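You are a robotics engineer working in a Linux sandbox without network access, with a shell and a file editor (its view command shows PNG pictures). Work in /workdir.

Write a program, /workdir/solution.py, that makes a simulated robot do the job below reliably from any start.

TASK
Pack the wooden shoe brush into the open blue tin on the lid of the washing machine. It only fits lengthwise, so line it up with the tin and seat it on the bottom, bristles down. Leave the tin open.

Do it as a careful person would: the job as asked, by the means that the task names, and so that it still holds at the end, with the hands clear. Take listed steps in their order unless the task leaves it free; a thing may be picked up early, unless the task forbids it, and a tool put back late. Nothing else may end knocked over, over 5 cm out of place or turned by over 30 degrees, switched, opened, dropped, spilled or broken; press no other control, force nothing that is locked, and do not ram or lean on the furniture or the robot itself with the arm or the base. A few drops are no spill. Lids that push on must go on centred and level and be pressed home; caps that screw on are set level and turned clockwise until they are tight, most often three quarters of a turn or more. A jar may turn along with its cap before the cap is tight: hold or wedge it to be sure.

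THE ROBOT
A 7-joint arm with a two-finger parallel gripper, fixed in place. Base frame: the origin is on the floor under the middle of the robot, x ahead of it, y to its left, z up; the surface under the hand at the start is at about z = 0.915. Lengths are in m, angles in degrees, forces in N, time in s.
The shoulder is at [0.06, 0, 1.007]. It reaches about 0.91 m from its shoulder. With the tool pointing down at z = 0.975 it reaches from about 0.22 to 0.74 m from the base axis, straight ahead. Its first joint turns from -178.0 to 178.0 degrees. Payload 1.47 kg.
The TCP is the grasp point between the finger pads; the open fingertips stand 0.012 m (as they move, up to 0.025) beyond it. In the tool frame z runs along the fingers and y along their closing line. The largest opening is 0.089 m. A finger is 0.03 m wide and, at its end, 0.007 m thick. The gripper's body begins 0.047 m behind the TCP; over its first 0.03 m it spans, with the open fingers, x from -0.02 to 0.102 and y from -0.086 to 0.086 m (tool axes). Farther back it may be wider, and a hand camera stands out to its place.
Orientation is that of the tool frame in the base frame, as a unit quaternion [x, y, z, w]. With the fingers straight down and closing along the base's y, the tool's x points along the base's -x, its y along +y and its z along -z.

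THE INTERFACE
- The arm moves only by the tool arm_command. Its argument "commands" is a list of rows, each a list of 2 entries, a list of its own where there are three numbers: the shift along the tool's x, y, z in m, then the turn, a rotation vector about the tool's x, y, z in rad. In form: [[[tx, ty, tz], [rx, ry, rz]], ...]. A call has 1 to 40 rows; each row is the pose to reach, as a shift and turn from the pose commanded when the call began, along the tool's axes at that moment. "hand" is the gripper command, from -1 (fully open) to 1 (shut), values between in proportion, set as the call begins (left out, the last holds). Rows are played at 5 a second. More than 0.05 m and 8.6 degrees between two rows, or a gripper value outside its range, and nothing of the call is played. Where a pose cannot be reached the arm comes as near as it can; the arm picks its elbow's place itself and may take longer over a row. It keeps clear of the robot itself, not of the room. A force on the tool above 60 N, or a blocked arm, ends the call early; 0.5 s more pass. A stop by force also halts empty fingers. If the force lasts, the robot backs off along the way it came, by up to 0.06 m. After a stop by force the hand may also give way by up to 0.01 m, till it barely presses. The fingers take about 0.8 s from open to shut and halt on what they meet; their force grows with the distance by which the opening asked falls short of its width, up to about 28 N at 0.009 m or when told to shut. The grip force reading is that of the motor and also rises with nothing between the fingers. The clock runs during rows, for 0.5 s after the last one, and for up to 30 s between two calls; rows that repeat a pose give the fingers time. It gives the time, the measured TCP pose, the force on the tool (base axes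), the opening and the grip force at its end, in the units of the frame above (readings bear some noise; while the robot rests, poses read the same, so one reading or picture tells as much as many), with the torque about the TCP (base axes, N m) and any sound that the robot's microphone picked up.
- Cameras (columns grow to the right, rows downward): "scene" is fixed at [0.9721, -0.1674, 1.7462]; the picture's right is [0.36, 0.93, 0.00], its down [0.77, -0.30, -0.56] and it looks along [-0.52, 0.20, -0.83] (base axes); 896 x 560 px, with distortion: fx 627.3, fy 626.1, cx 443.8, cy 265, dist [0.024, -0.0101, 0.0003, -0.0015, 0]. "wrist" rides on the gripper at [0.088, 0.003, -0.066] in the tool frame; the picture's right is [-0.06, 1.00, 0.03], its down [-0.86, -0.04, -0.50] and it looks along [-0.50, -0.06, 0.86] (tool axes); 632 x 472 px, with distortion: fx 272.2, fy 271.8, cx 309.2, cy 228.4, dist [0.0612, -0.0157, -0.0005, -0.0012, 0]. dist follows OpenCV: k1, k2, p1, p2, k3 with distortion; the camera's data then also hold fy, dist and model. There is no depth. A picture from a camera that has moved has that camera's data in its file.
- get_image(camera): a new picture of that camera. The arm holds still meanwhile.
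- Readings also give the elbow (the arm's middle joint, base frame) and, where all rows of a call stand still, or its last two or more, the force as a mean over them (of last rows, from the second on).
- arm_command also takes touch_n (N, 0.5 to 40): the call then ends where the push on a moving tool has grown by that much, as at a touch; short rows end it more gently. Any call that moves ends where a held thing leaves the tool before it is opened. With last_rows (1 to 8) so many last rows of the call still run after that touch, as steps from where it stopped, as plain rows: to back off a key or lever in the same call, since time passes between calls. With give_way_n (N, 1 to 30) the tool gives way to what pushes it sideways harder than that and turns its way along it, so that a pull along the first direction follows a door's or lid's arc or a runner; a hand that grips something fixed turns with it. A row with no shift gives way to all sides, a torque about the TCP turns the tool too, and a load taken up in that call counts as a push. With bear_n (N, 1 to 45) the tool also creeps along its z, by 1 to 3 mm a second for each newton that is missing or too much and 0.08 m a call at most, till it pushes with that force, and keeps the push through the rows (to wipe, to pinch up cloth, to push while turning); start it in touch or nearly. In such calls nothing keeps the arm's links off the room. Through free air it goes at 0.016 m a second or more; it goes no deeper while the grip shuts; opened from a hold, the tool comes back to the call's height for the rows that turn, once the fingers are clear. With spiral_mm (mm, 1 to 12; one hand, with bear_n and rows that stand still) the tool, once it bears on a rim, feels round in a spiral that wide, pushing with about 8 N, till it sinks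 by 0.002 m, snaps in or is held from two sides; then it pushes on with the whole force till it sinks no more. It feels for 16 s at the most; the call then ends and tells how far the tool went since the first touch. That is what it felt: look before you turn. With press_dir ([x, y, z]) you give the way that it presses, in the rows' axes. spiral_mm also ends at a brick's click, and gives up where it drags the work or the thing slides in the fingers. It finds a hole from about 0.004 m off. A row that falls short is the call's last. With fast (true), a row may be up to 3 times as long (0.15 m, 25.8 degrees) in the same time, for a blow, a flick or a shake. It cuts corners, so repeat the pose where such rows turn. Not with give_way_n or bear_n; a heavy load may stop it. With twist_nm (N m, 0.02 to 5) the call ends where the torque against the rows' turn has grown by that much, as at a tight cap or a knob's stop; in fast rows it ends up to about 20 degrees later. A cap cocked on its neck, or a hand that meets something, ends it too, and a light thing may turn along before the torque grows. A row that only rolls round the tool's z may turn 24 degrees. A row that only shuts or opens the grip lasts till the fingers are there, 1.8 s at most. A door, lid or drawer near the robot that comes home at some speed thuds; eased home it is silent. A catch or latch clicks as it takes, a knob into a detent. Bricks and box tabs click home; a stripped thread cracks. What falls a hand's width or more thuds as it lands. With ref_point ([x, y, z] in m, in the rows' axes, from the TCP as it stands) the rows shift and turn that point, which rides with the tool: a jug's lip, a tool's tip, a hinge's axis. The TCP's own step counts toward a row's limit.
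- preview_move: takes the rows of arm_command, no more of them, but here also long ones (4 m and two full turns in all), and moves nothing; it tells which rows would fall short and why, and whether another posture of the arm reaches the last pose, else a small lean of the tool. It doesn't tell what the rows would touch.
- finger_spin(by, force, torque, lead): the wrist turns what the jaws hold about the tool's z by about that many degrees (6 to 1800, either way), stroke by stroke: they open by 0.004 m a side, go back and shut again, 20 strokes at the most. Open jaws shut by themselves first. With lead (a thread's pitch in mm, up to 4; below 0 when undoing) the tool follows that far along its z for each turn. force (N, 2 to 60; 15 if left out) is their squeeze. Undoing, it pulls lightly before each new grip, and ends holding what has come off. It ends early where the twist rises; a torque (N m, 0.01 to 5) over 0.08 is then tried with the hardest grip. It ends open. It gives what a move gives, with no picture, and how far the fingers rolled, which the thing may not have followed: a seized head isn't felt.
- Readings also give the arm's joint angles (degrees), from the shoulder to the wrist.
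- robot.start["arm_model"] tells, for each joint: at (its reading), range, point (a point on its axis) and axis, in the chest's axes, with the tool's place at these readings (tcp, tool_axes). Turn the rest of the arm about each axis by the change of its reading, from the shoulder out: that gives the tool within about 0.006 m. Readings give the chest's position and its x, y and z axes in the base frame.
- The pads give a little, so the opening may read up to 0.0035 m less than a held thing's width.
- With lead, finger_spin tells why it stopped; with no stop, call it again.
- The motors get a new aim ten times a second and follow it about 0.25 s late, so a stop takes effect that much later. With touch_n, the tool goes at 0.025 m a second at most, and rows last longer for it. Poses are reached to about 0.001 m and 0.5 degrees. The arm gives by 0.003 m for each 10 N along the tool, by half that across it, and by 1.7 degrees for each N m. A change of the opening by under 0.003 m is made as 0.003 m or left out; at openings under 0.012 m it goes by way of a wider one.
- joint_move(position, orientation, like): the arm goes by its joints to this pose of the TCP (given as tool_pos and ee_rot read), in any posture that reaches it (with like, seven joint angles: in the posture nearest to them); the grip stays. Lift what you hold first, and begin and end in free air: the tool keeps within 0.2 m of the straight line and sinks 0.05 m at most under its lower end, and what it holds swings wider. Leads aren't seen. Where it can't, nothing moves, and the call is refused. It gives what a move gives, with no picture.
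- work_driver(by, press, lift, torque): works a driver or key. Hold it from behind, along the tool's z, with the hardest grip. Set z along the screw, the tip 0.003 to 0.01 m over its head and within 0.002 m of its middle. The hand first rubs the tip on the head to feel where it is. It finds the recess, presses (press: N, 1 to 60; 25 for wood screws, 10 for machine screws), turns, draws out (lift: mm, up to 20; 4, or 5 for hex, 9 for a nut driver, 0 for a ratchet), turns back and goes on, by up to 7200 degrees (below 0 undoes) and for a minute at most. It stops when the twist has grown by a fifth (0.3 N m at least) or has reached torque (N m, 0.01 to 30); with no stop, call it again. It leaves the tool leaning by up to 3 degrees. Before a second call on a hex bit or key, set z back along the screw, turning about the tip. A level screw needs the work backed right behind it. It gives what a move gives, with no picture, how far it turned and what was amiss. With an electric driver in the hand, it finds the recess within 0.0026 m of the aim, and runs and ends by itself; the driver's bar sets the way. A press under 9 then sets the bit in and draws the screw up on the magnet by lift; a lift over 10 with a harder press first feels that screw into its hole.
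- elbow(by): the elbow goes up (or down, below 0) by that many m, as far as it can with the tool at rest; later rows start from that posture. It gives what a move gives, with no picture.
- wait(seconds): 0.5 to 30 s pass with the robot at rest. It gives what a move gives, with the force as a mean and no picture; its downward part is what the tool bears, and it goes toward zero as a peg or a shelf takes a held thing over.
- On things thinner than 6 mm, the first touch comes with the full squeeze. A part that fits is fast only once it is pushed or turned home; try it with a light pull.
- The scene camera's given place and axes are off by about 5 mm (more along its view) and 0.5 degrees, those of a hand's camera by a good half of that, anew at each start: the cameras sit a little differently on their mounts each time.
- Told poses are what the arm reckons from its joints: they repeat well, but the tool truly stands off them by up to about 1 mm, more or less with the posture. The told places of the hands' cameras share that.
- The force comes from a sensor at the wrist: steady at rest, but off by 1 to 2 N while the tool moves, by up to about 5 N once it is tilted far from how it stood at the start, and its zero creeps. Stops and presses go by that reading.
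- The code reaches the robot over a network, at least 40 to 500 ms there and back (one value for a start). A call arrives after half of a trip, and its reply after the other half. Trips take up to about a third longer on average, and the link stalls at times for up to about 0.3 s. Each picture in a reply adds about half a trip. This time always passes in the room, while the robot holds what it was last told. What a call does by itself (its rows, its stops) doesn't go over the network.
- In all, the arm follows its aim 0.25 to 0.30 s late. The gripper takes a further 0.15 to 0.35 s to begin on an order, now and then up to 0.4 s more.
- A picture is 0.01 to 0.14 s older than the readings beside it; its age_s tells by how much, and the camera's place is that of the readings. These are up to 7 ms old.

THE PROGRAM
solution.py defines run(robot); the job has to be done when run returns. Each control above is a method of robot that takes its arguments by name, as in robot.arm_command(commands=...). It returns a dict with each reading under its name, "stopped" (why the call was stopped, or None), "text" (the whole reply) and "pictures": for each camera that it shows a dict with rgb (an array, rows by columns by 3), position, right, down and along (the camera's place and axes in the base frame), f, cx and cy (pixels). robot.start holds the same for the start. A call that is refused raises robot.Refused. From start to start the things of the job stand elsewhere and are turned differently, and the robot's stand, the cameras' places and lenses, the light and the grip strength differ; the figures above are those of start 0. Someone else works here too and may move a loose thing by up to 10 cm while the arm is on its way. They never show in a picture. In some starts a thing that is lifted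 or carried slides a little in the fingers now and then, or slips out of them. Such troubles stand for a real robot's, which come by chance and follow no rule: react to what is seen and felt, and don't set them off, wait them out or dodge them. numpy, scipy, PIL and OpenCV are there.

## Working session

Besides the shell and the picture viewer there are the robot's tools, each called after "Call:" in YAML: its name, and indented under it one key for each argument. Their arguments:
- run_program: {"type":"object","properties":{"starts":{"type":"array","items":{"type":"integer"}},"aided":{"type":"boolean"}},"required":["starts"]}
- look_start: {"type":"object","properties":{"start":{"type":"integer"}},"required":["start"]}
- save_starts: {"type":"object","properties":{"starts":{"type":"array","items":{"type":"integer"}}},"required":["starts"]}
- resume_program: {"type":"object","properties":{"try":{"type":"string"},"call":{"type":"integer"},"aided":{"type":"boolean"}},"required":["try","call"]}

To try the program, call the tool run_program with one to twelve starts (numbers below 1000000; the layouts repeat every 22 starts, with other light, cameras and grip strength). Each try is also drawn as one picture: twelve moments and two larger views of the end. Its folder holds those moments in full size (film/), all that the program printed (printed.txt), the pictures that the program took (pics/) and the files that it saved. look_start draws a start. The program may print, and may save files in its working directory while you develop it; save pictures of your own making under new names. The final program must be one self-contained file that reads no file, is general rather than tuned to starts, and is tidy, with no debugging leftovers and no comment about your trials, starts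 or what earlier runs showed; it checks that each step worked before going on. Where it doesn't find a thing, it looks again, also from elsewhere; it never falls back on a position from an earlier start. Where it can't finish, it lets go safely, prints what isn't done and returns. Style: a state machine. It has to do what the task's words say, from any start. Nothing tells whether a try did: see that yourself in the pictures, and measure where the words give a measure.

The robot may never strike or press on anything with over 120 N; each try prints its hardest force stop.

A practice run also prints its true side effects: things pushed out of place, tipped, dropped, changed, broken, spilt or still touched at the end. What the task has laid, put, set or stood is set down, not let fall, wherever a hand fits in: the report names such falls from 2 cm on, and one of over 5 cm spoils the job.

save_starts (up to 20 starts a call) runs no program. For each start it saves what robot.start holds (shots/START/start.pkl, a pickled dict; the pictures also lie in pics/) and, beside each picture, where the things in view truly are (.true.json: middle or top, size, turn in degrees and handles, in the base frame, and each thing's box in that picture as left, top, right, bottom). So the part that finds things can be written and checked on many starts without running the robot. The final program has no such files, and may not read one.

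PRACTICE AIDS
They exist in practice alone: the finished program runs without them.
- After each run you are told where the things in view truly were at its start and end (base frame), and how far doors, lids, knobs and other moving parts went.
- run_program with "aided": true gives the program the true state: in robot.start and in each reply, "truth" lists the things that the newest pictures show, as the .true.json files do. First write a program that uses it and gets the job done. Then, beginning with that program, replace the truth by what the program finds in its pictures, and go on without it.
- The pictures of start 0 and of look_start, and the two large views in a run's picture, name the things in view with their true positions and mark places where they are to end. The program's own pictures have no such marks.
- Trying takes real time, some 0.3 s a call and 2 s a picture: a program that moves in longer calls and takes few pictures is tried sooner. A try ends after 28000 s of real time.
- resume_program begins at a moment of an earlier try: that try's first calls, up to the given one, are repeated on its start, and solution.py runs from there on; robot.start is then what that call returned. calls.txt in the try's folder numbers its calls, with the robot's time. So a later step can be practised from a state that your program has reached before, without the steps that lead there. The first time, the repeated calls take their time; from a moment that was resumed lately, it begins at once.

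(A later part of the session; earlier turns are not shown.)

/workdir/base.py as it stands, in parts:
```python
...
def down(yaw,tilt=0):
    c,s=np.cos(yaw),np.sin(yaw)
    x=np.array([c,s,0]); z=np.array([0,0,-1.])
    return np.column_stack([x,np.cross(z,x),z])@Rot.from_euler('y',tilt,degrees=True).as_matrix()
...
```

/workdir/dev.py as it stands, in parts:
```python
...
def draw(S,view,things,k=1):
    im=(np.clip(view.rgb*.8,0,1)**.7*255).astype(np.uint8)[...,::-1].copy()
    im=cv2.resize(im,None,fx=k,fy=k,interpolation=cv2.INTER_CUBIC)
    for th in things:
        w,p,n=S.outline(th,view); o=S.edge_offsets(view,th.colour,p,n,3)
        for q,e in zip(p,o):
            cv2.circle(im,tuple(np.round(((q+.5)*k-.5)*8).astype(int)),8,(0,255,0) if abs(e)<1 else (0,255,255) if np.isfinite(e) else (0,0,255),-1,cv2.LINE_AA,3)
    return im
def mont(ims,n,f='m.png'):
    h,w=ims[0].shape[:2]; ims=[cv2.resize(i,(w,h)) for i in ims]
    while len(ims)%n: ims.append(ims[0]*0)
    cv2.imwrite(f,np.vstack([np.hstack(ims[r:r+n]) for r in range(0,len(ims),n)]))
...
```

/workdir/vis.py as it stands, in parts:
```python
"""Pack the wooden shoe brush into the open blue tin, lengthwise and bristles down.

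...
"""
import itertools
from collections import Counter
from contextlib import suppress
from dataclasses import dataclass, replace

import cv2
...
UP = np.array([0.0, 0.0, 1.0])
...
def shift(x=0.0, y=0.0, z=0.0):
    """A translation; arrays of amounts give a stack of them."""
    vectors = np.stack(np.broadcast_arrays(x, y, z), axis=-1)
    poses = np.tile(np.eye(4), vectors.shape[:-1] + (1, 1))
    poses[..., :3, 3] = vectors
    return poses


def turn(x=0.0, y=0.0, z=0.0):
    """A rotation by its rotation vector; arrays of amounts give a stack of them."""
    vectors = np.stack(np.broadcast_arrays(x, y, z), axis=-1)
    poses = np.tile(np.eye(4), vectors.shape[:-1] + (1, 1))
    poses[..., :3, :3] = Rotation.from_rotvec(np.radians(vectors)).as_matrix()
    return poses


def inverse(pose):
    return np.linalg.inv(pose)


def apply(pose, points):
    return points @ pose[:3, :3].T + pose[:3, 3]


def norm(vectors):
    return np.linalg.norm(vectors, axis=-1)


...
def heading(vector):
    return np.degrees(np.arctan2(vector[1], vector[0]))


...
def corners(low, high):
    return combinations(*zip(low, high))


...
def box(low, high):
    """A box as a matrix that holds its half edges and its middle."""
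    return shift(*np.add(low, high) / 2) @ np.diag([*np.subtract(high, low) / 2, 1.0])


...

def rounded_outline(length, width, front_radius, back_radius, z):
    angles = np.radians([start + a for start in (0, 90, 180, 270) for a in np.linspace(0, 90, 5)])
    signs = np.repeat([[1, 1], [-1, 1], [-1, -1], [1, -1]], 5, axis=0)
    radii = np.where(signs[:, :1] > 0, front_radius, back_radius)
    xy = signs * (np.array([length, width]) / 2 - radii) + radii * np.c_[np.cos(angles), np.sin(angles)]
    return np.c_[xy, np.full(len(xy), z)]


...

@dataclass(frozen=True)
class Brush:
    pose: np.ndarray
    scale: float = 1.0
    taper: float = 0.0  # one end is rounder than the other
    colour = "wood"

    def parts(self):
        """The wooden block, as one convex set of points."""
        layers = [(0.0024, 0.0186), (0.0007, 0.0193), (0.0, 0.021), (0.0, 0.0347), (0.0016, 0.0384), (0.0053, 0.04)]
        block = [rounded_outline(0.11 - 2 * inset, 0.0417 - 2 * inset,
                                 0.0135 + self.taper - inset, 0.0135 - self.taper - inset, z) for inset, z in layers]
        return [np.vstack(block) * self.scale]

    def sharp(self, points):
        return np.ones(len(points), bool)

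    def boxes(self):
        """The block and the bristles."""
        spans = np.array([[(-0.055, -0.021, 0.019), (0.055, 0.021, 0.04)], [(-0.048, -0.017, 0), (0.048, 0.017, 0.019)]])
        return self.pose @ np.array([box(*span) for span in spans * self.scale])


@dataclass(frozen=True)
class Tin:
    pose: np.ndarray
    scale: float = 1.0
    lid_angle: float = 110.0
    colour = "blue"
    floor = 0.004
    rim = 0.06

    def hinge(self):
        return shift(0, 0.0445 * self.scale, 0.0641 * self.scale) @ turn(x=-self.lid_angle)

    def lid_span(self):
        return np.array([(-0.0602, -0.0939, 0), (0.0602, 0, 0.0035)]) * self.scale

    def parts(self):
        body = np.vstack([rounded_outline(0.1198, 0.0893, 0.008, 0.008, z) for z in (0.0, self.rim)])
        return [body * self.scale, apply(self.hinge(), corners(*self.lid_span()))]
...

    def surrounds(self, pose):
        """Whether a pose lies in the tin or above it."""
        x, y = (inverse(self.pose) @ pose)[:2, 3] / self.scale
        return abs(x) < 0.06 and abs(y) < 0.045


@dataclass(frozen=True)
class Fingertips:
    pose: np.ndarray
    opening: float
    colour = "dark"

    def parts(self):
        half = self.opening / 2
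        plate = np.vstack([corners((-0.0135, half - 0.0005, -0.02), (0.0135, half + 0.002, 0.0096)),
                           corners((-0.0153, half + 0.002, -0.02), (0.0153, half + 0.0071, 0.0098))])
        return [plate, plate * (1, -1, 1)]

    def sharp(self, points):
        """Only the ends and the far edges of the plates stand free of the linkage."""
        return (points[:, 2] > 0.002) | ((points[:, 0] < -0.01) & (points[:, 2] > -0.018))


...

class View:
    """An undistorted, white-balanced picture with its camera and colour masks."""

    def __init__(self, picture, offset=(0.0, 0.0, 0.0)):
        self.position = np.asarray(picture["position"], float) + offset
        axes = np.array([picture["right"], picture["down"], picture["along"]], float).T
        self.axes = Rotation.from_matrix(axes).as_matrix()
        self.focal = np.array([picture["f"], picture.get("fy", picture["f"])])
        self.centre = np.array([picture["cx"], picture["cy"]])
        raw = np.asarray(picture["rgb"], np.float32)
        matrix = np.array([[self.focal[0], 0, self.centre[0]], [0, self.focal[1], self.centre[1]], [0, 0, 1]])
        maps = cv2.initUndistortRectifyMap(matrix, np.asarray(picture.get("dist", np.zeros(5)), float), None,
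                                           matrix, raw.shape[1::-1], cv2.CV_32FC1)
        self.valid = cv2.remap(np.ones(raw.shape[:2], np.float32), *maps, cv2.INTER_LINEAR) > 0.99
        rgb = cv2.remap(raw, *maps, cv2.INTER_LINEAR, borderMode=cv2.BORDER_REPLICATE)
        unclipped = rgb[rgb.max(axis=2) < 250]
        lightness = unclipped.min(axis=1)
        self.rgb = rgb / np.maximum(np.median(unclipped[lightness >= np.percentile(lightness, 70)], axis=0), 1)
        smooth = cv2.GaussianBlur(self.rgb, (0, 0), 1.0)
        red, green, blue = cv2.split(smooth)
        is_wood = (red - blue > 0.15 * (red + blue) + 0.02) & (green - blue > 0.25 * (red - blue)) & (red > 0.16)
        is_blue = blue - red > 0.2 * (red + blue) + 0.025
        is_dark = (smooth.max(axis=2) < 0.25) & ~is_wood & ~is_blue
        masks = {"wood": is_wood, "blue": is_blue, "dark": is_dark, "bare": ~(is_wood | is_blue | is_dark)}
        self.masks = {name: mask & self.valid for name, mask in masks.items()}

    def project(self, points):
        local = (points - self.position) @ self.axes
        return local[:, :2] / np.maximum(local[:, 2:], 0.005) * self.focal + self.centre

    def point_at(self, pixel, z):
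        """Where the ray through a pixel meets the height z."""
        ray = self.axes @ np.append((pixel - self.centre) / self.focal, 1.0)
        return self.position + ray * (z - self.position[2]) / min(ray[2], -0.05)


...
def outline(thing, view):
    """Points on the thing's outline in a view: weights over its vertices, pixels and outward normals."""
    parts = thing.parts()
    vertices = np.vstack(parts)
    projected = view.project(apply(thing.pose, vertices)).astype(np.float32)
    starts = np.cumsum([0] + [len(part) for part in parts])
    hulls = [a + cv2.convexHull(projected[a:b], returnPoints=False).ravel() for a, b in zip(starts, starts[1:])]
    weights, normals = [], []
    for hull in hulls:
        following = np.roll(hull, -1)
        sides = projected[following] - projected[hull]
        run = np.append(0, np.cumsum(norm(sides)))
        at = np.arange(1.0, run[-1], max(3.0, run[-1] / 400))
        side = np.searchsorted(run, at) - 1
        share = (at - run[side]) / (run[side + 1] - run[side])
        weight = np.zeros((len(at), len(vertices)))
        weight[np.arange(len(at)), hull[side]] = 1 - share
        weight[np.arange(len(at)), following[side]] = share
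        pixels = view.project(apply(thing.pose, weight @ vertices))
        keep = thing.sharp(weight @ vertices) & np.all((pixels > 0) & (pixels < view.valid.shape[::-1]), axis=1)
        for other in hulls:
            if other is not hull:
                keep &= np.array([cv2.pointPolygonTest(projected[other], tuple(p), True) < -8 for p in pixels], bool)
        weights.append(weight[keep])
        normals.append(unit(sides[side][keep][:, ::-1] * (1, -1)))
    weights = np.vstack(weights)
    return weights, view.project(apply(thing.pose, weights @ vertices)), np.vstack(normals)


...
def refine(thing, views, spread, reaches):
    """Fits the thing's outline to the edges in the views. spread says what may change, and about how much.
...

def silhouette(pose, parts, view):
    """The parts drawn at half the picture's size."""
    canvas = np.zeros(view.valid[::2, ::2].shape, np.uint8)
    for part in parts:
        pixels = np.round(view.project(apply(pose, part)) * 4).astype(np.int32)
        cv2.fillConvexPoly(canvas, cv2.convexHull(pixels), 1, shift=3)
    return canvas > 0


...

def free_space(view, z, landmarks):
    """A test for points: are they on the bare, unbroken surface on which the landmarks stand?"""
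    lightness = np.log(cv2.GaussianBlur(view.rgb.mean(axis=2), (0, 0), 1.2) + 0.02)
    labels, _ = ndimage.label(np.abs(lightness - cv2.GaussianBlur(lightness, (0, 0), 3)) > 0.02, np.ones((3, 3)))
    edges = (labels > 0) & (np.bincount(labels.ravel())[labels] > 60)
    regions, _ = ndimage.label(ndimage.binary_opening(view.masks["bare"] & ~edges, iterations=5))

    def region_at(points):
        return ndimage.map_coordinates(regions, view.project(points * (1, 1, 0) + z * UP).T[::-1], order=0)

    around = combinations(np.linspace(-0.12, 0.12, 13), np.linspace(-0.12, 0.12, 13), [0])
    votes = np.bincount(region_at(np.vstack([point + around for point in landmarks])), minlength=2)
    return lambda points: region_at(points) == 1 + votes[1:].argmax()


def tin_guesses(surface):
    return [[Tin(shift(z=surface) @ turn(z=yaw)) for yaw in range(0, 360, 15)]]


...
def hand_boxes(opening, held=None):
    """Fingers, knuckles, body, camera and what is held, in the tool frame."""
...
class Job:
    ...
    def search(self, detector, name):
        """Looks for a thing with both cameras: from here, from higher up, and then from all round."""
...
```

View /workdir/m.png

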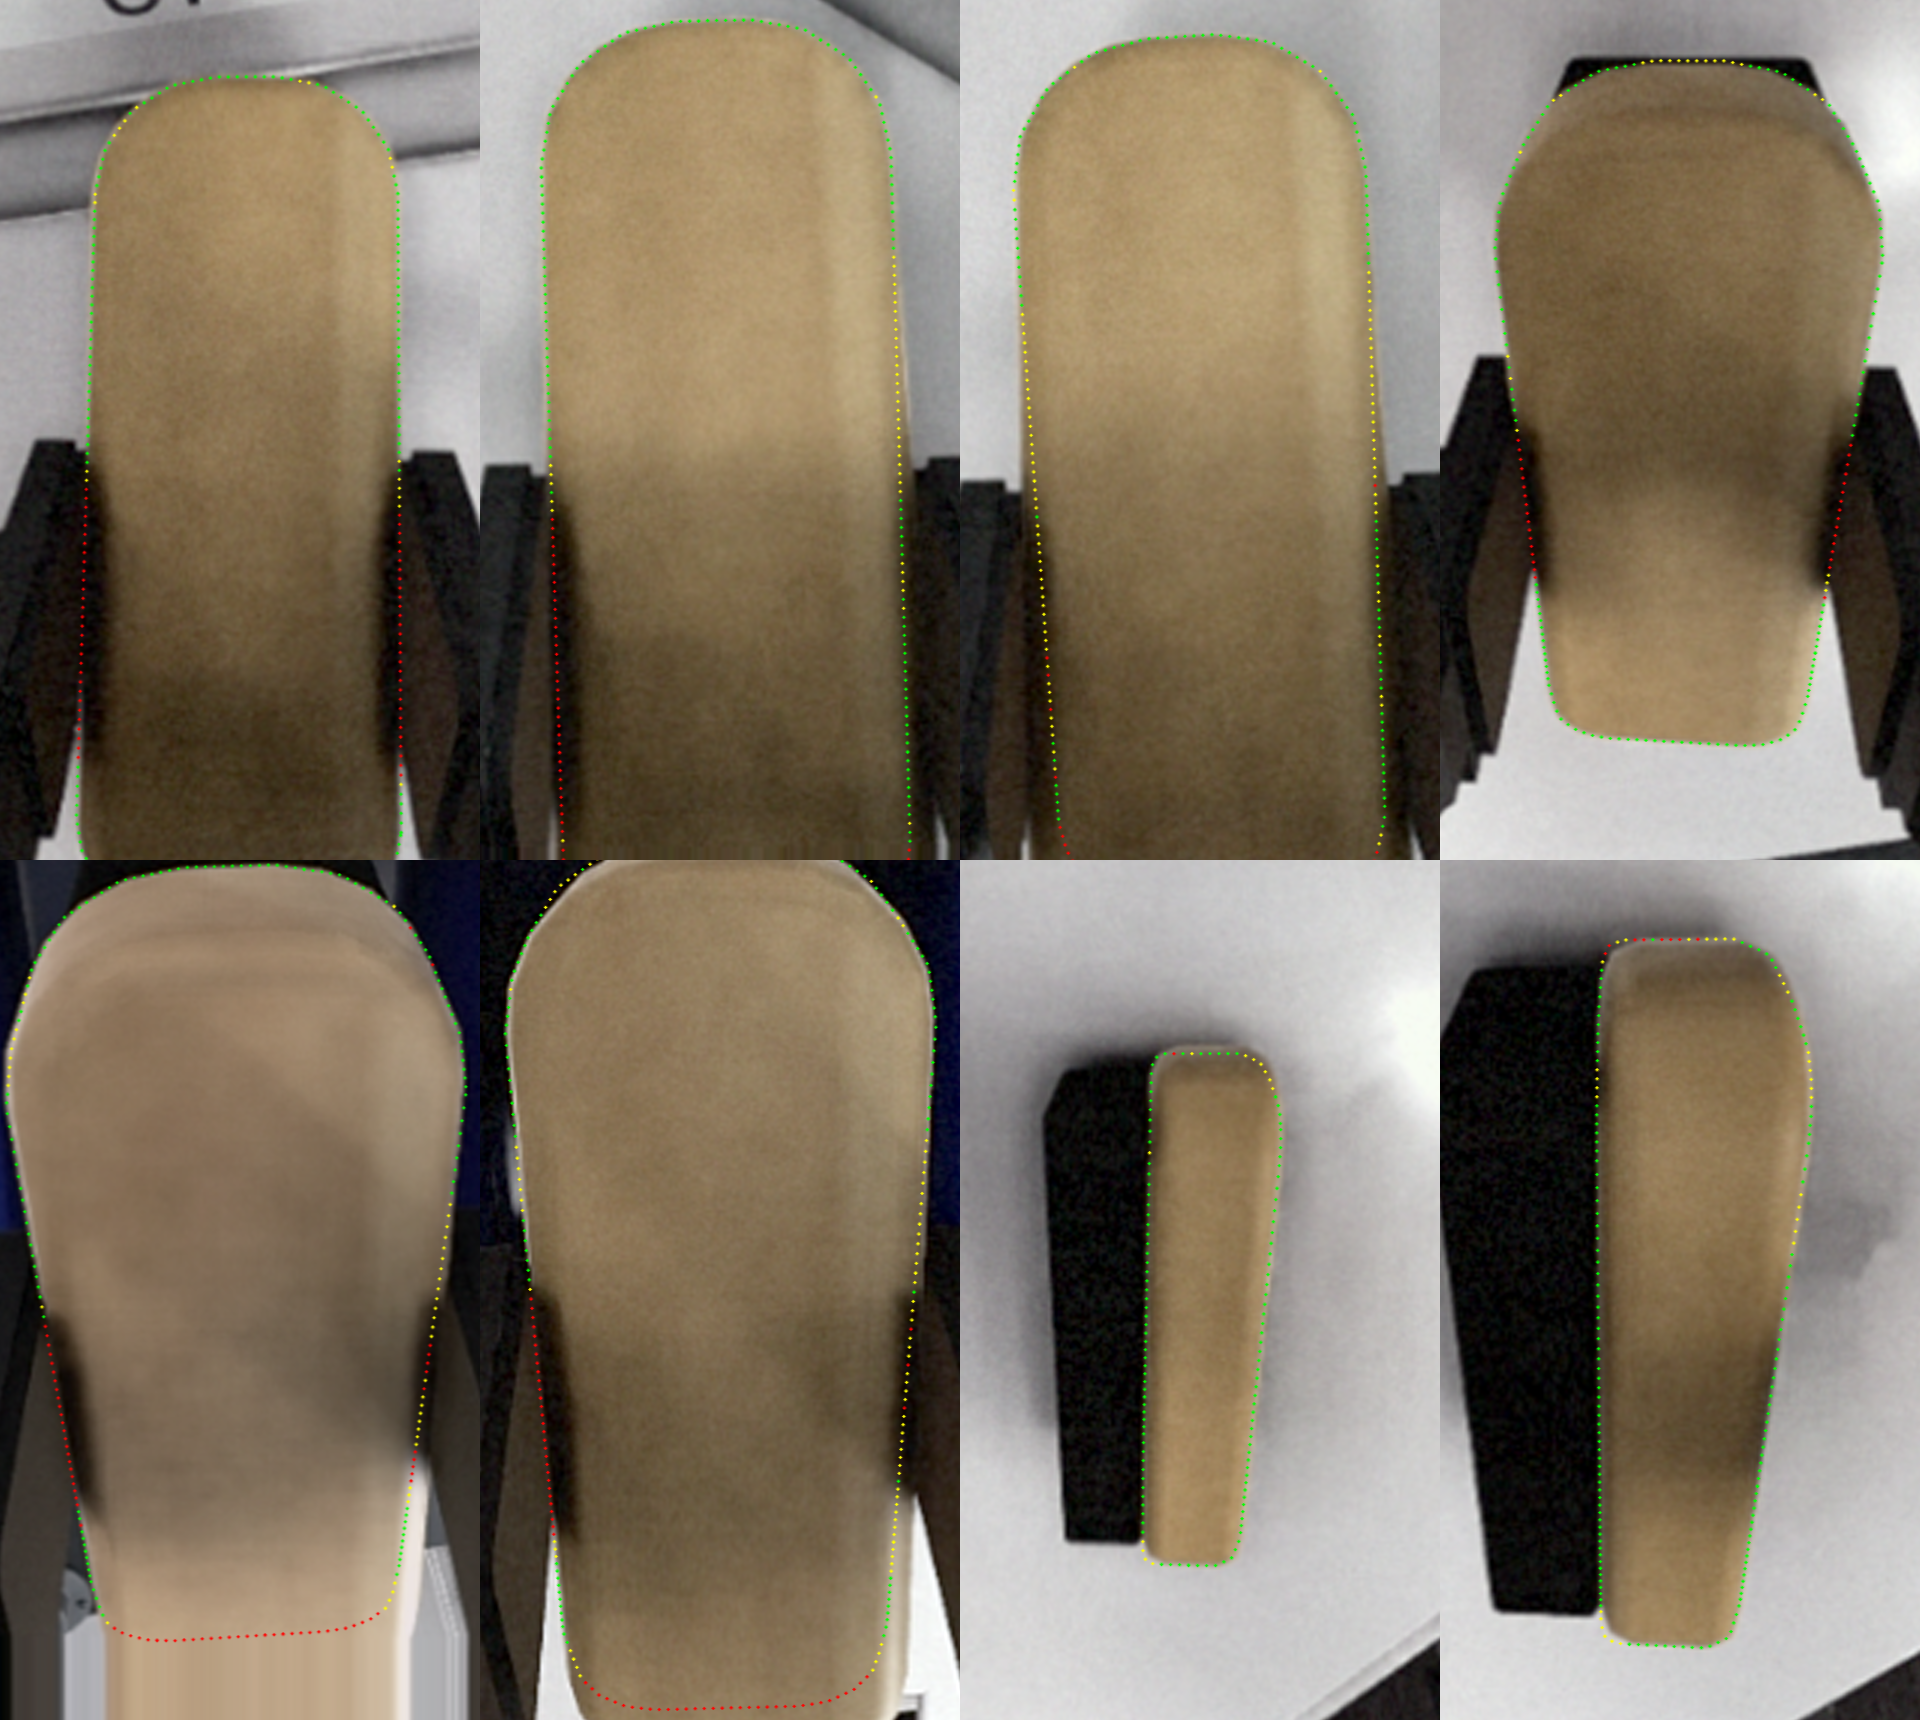

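```bash
cd /workdir && python - <<'E'
p='src/b_models.py'; s=open(p).read()
a=s.index('@dataclass(frozen=True)\nclass Brush'); b=s.index('@dataclass(frozen=True)\nclass Tin')
s=s[:a]+'''@dataclass(frozen=True)
class Thing:
    """A shape made of convex parts, each given by its vertices in the thing's frame."""
    pose: np.ndarray

    def layers(self, eye):
        """The parts with their colours, from back to front."""
        return [(part, self.colour) for part in self.parts()]

    def sharp(self, points):
        """At which of these points the outline shows as a clean edge."""
        return np.ones(len(points), bool)


@dataclass(frozen=True)
class Brush(Thing):
    scale: float = 1.0
    taper: float = 0.0  # one end is rounder than the other
    colour: str = "wood"  # "wood or dark" where it lies on its back and shows little wood

    def block(self):
        layers = [(0.0024, 0.0186), (0.0007, 0.0193), (0.0, 0.021), (0.0, 0.0347), (0.0016, 0.0384), (0.0053, 0.04)]
        return self.scale * np.vstack([rounded_outline(0.11 - 2 * inset, 0.0417 - 2 * inset, 0.0135 + self.taper - inset,
                                                       0.0135 - self.taper - inset, z) for inset, z in layers])

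    def bristles(self):
        return self.scale * corners((-0.05, -0.017, 0.0), (0.05, 0.017, 0.0186))

    def parts(self):
        return [self.block()] if self.colour == "wood" else [self.block(), self.bristles()]

    def layers(self, eye):
        from_above = [(self.bristles(), "dark"), (self.block(), "wood")]
        return from_above if apply(inverse(self.pose), eye)[2] > 0.0186 else from_above[::-1]

    def boxes(self):
        return self.pose @ np.array([box(part.min(axis=0), part.max(axis=0)) for part in (self.block(), self.bristles())])

    def middle(self):
        return apply(self.pose, 0.02 * UP)

    def rolled(self, angle):
        """Its pose after a roll about its long axis."""
        return self.pose @ shift(z=0.02) @ turn(x=angle) @ shift(z=-0.02)

    def righting_roll(self):
        """The roll, in whole quarter turns, that brings its bristles down."""
        return max((0, 90, -90, 180), key=lambda angle: self.rolled(angle)[2, 2])


'''+s[b:]
s=s.replace('class Tin:\n    pose: np.ndarray\n','class Tin(Thing):\n').replace('class Fingertips:\n    pose: np.ndarray\n','class Fingertips(Thing):\n')
s=s.replace('''    def surrounds(self, pose):
        """Whether a pose lies in the tin or above it."""
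        x, y = (inverse(self.pose) @ pose)[:2, 3] / self.scale
        return abs(x) < 0.06 and abs(y) < 0.045
''','''    def surrounds(self, point, margin=0.0):
        """Whether a point lies in the tin or above it."""
        x, y, _ = np.abs(apply(inverse(self.pose), point)) - margin
        return x < 0.06 and y < 0.045
''')
open(p,'w').write(s)

p='src/c_vision.py'; s=open(p).read()
s=s.replace('''        masks = {"wood": is_wood, "blue": is_blue, "dark": is_dark, "bare": ~(is_wood | is_blue | is_dark)}
        self.masks = {name: mask & self.valid for name, mask in masks.items()}
''','''        masks = {"wood": is_wood, "blue": is_blue, "dark": is_dark, "wood or dark": is_wood | is_dark,
                 "bare": ~(is_wood | is_blue | is_dark)}
        self.masks = {name: mask & self.valid for name, mask in masks.items()}

    def without(self, boxes):
        """This view with what the boxes hide, and the shade beside them, left out."""
        hidden = np.zeros(self.valid.shape, np.uint8)
        for matrix in boxes:
            pixels = self.project(apply(matrix, corners((-1, -1, -1), (1, 1, 1))))
            cv2.fillConvexPoly(hidden, cv2.convexHull(pixels.astype(np.int32)), 1)
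        view = copy.copy(self)
        view.valid = self.valid & (cv2.dilate(hidden, np.ones((11, 11), np.uint8)) == 0)
        view.masks = {name: mask & view.valid for name, mask in self.masks.items()}
        return view
''')
s=s.replace("keep = thing.sharp(weight @ vertices) & np.all((pixels > 0) & (pixels < view.valid.shape[::-1]), axis=1)",
            "keep = thing.sharp(weight @ vertices) & ndimage.map_coordinates(view.valid, pixels.T[::-1], order=0)")
s=s.replace("tuple(p), True) < -8","tuple(p), True) < -1")
a=s.index('def silhouette'); b=s.index('def free_space')
s=s[:a]+'''def silhouette(pose, part, view):
    """A convex part drawn at half the picture's size."""
    canvas = np.zeros(view.valid[HALF].shape, np.uint8)
    pixels = np.round(view.project(apply(pose, part)) * 4).astype(np.int32)
    return cv2.fillConvexPoly(canvas, cv2.convexHull(pixels), 1, shift=3).view(bool)


def centroid(half_size_mask):
    moments = cv2.moments(half_size_mask.view(np.uint8), True)
    return 2 * np.array([moments["m10"], moments["m01"]]) / max(moments["m00"], 1)


def coverage(thing, view, blob=None):
    """How well the thing, drawn in its colours, and the patch that it lies on cover each other, from 0 to 1."""
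    drawn = matched = False
    for part, colour in thing.layers(view.position):
        shape = silhouette(thing.pose, part, view) & view.valid[HALF]
        drawn, matched = drawn | shape, (matched & ~shape) | (view.masks[colour][HALF] & shape)
    if blob is None:
        blob = view.masks[thing.colour][HALF] & cv2.dilate(drawn.view(np.uint8), np.ones((13, 13), np.uint8)).view(bool)
    doubtful = drawn & ~matched & (view.masks["dark"][HALF] | view.masks["blue"][HALF])
    return np.count_nonzero(matched) / max(np.count_nonzero(drawn | blob) - 0.7 * np.count_nonzero(doubtful), 80)


def blobs(view, thing):
    """The patches of the thing's colour that may be the thing, at half the picture's size."""
    mask = ndimage.binary_opening(view.masks[thing.colour], np.ones((2, 2)))[HALF]
    labels, count = ndimage.label(ndimage.binary_dilation(mask, iterations=3 if thing.colour == "blue" else 1))
    sizes = ndimage.sum_labels(mask, labels, np.arange(1, count + 1))
    span = norm(np.ptp(np.vstack(thing.parts()), axis=0))
    found = []
    for index in np.argsort(-sizes)[:12]:
        blob = ndimage.binary_fill_holes(ndimage.binary_closing(mask & (labels == index + 1), iterations=2))
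        point = view.point_at(centroid(blob), thing.pose[2, 3] + 0.02)
        largest = (span * view.focal[0] / 2 / norm(point - view.position)) ** 2
        if 60 < sizes[index] < largest and 0.3 < point[0] < 1.05 and abs(point[1]) < 0.6:
            found.append(blob)
    return found[:4]


def centred(thing, view, blob):
    """The thing, slid at its height until it shows in the middle of the blob."""
    target = centroid(blob)
    point = apply(thing.pose, np.vstack(thing.parts()).mean(axis=0))
    goal = view.point_at(target, point[2])
    pose = shift(*goal - point) @ thing.pose
    for _ in range(2):
        drawn = np.any([silhouette(pose, part, view) for part in thing.parts()], axis=0)
        drawn &= blob | view.masks["bare"][HALF]
        if drawn.any():
            pose = shift(*goal - view.point_at(centroid(drawn), point[2])) @ pose
    return replace(thing, pose=pose)


def polished(thing, score, shift_axes, turn_axes):
    """The thing, moved in ever smaller steps along and about these axes for as long as its score grows."""
    middle = np.vstack(thing.parts()).mean(axis=0)
    for step in np.repeat((0.008, 0.004, 0.002), 3):
        pivot = shift(*apply(thing.pose, middle))
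        moves = [shift(*way * axis) for way in (-step, step) for axis in shift_axes]
        moves += [pivot @ turn(*1000 * way * axis) @ inverse(pivot) for way in (-step, step) for axis in turn_axes]
        thing = max([thing] + [replace(thing, pose=move @ thing.pose) for move in moves], key=score)
    return thing


def best_fit(guesses, views, spread, reaches=(14, 9, 5, 3, 3), least=0.36):
    """The best of the guesses once they are fitted to the views, or None if the views bear out none."""
    best, best_score = None, least
    for guess in guesses:
        thing, support = refine(guess, views, spread, reaches)
        score = support * max(coverage(thing, view) for view in views)
        if score > best_score:
            best, best_score = thing, score
    return best


def detect(postures, view, spread, least=0.36):
    """Finds a thing that rests on the surface, in one of these postures, anywhere in a view."""
    guesses = []
    for thing in postures:
        for blob in blobs(view, thing):
            score = partial(coverage, view=view, blob=blob)
            turned = [centred(replace(thing, pose=turn(z=yaw) @ thing.pose), view, blob) for yaw in range(0, 360, 15)]
            likely = sorted(turned, key=score)[-3:]
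            guesses.append(max((polished(guess, score, np.eye(3)[:2], [UP]) for guess in likely), key=score))
    return best_fit(guesses, [view], spread, (8, 5, 3), least)


def detect_tumbled(brush, views, surface):
    """Finds the brush in any posture at all, by several views. The first looks down on it."""
    def score(guess):
        return sum(coverage(guess, view) for view in views)

    guesses = []
    for blob in blobs(views[0], replace(brush, pose=shift(z=surface))):
        rows, columns = np.nonzero(blob)
        points = np.array([views[0].point_at(2.0 * pixel, surface + 0.05) for pixel in np.c_[columns, rows]])
        yaw = heading(np.linalg.eigh(np.cov(points.T))[1][:, -1])
        for roll in range(0, 360, 60):
            placed = [replace(brush, pose=shift(*views[0].point_at(centroid(blob), surface + height))
                              @ turn(z=yaw) @ turn(y=pitch) @ turn(x=roll) @ shift(z=-0.03))
                      for height in np.arange(0.02, 0.1, 0.012) for pitch in range(-60, 61, 20)]
            guesses.append(polished(max(placed, key=score), score, np.eye(3), turn(z=yaw)[:3, :3].T))
    spread = dict(x=0.005, y=0.005, z=0.005, roll=15, pitch=10, yaw=10, taper=0.003)
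    return best_fit(sorted(guesses, key=score)[-4:], views, spread, (8, 5, 3, 3))


'''+s[b:s.index('def tin_guesses')].rstrip()+'\n\n'
s=s.replace('''class View:''','''HALF = np.s_[::2, ::2]


class View:''')
open(p,'w').write(s)
p='src/a_geometry.py'; s=open(p).read()
s=s.replace("import itertools","import copy\nimport itertools").replace("from dataclasses import dataclass, replace","from dataclasses import dataclass, replace\nfrom functools import lru_cache, partial")
s=s.replace("def rounded_outline","@lru_cache(maxsize=256)\ndef rounded_outline")
open(p,'w').write(s)
E
cat src/[a-e]_*.py > vis.py
cat >> dev.py <<'E'
def openings(run):
    import re
    w=.0888; o={}
    for l in open(f'runs/{run}/log.txt'):
        m=re.match(r'\s+(\d+) (t\d|pic)',l)
        if m:
            k=re.search(r' w ([\d.]+)',l)
            if k: w=float(k[1])
            o[int(m[1])]=w
    return o
_views=views
def views(run):
    D=_views(run); o=openings(run)
    for n,d in D.items(): d['w']=o[n]
    return D
def V(d):
    import vis as S
    v=S.View(d['pic'],d['off'])
    return v.without(d['pose']@S.hand_boxes(d['w'])[:6]) if d['cam']=='wrist' else v
def tru(d,name):
    r=[x for x in d['truth'] or [] if x['name']==name and 'centre' in x]; return r[0] if r else None
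E
python - <<'E'
import vis as S,time
from vis import *
from dev import *
ims=[]
def show(v,ths):
    im=draw(S,v,ths); im[~v.valid]=im[~v.valid]*.6+[80,0,80]; ims.append(im)
for r,n in (('007_start15',20),('007_start19',21),('007_start14',22),('007_start1',22)):
    d=views(r)[n]; v=V(d); t=tru(d,'shoe brush')
    b=replace(d['held'],pose=d['pose']@d['held'].pose)
    f,su=refine(b,[v],dict(x=.005,y=.002,z=.005,roll=1,pitch=5,yaw=5,taper=.001),(35,20,10,5,3,3)); print(r,n,su,coverage(f,v),t['tilt'],f.pose[:3,2].round(2),f.taper)
    v2=v.without(f.boxes()); g,su=refine(d['tin'],[v2],dict(x=0.01, y=0.01, z=0.0005, yaw=4),(14,9,5,3,3)); print('  tin',su,coverage(g,v2))
    show(v if n==20 else v2,[f,g])
D=views('006_start13')
for n in (68,78):
    d=D[n]; v=V(d); t=tru(d,'shoe brush'); z=d['surface']; b=Brush(shift(z=z)); t0=time.time()
    f=detect([b,Brush(shift(z=.001)@b.rolled(90)),Brush(b.rolled(180),colour='wood or dark')],v,dict(x=.02,y=.005,z=.005,yaw=5,pitch=5,taper=.003)); print(f.middle(),f.righting_roll(),t['centre'],time.time()-t0)
    show(v,[replace(f,colour='wood or dark')])
mont(ims,3)
E
```

```text
007_start15 20 1.0 0.9824355659799034 7 [0.05 0.03 1.  ] 0.0030879105363568462
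  tin 0.0 0.0
007_start19 21 0.7777777777777778 0.9699306477053654 4 [-0.06  0.07  1.  ] -0.0029052041990169
  tin 0.6475409836065574 0.9285188882467293
007_start14 22 0.627906976744186 0.9582082138583459 6 [-0.03  0.08  1.  ] -0.0020440006618048286
  tin 0.9210526315789473 0.9564600502562538
007_start1 22 0.8083832335329342 0.9684529379894598 12 [0.   0.09 1.  ] -0.003330054759040052
  tin 0.9411764705882353 0.9722659943271352
[ 0.57608715 -0.06283715  0.93703617] -90 [0.576, -0.061, 0.941] 1.1050772666931152
[ 0.57640202 -0.06086599  0.94304745] -90 [0.576, -0.061, 0.941] 0.5875997543334961
```

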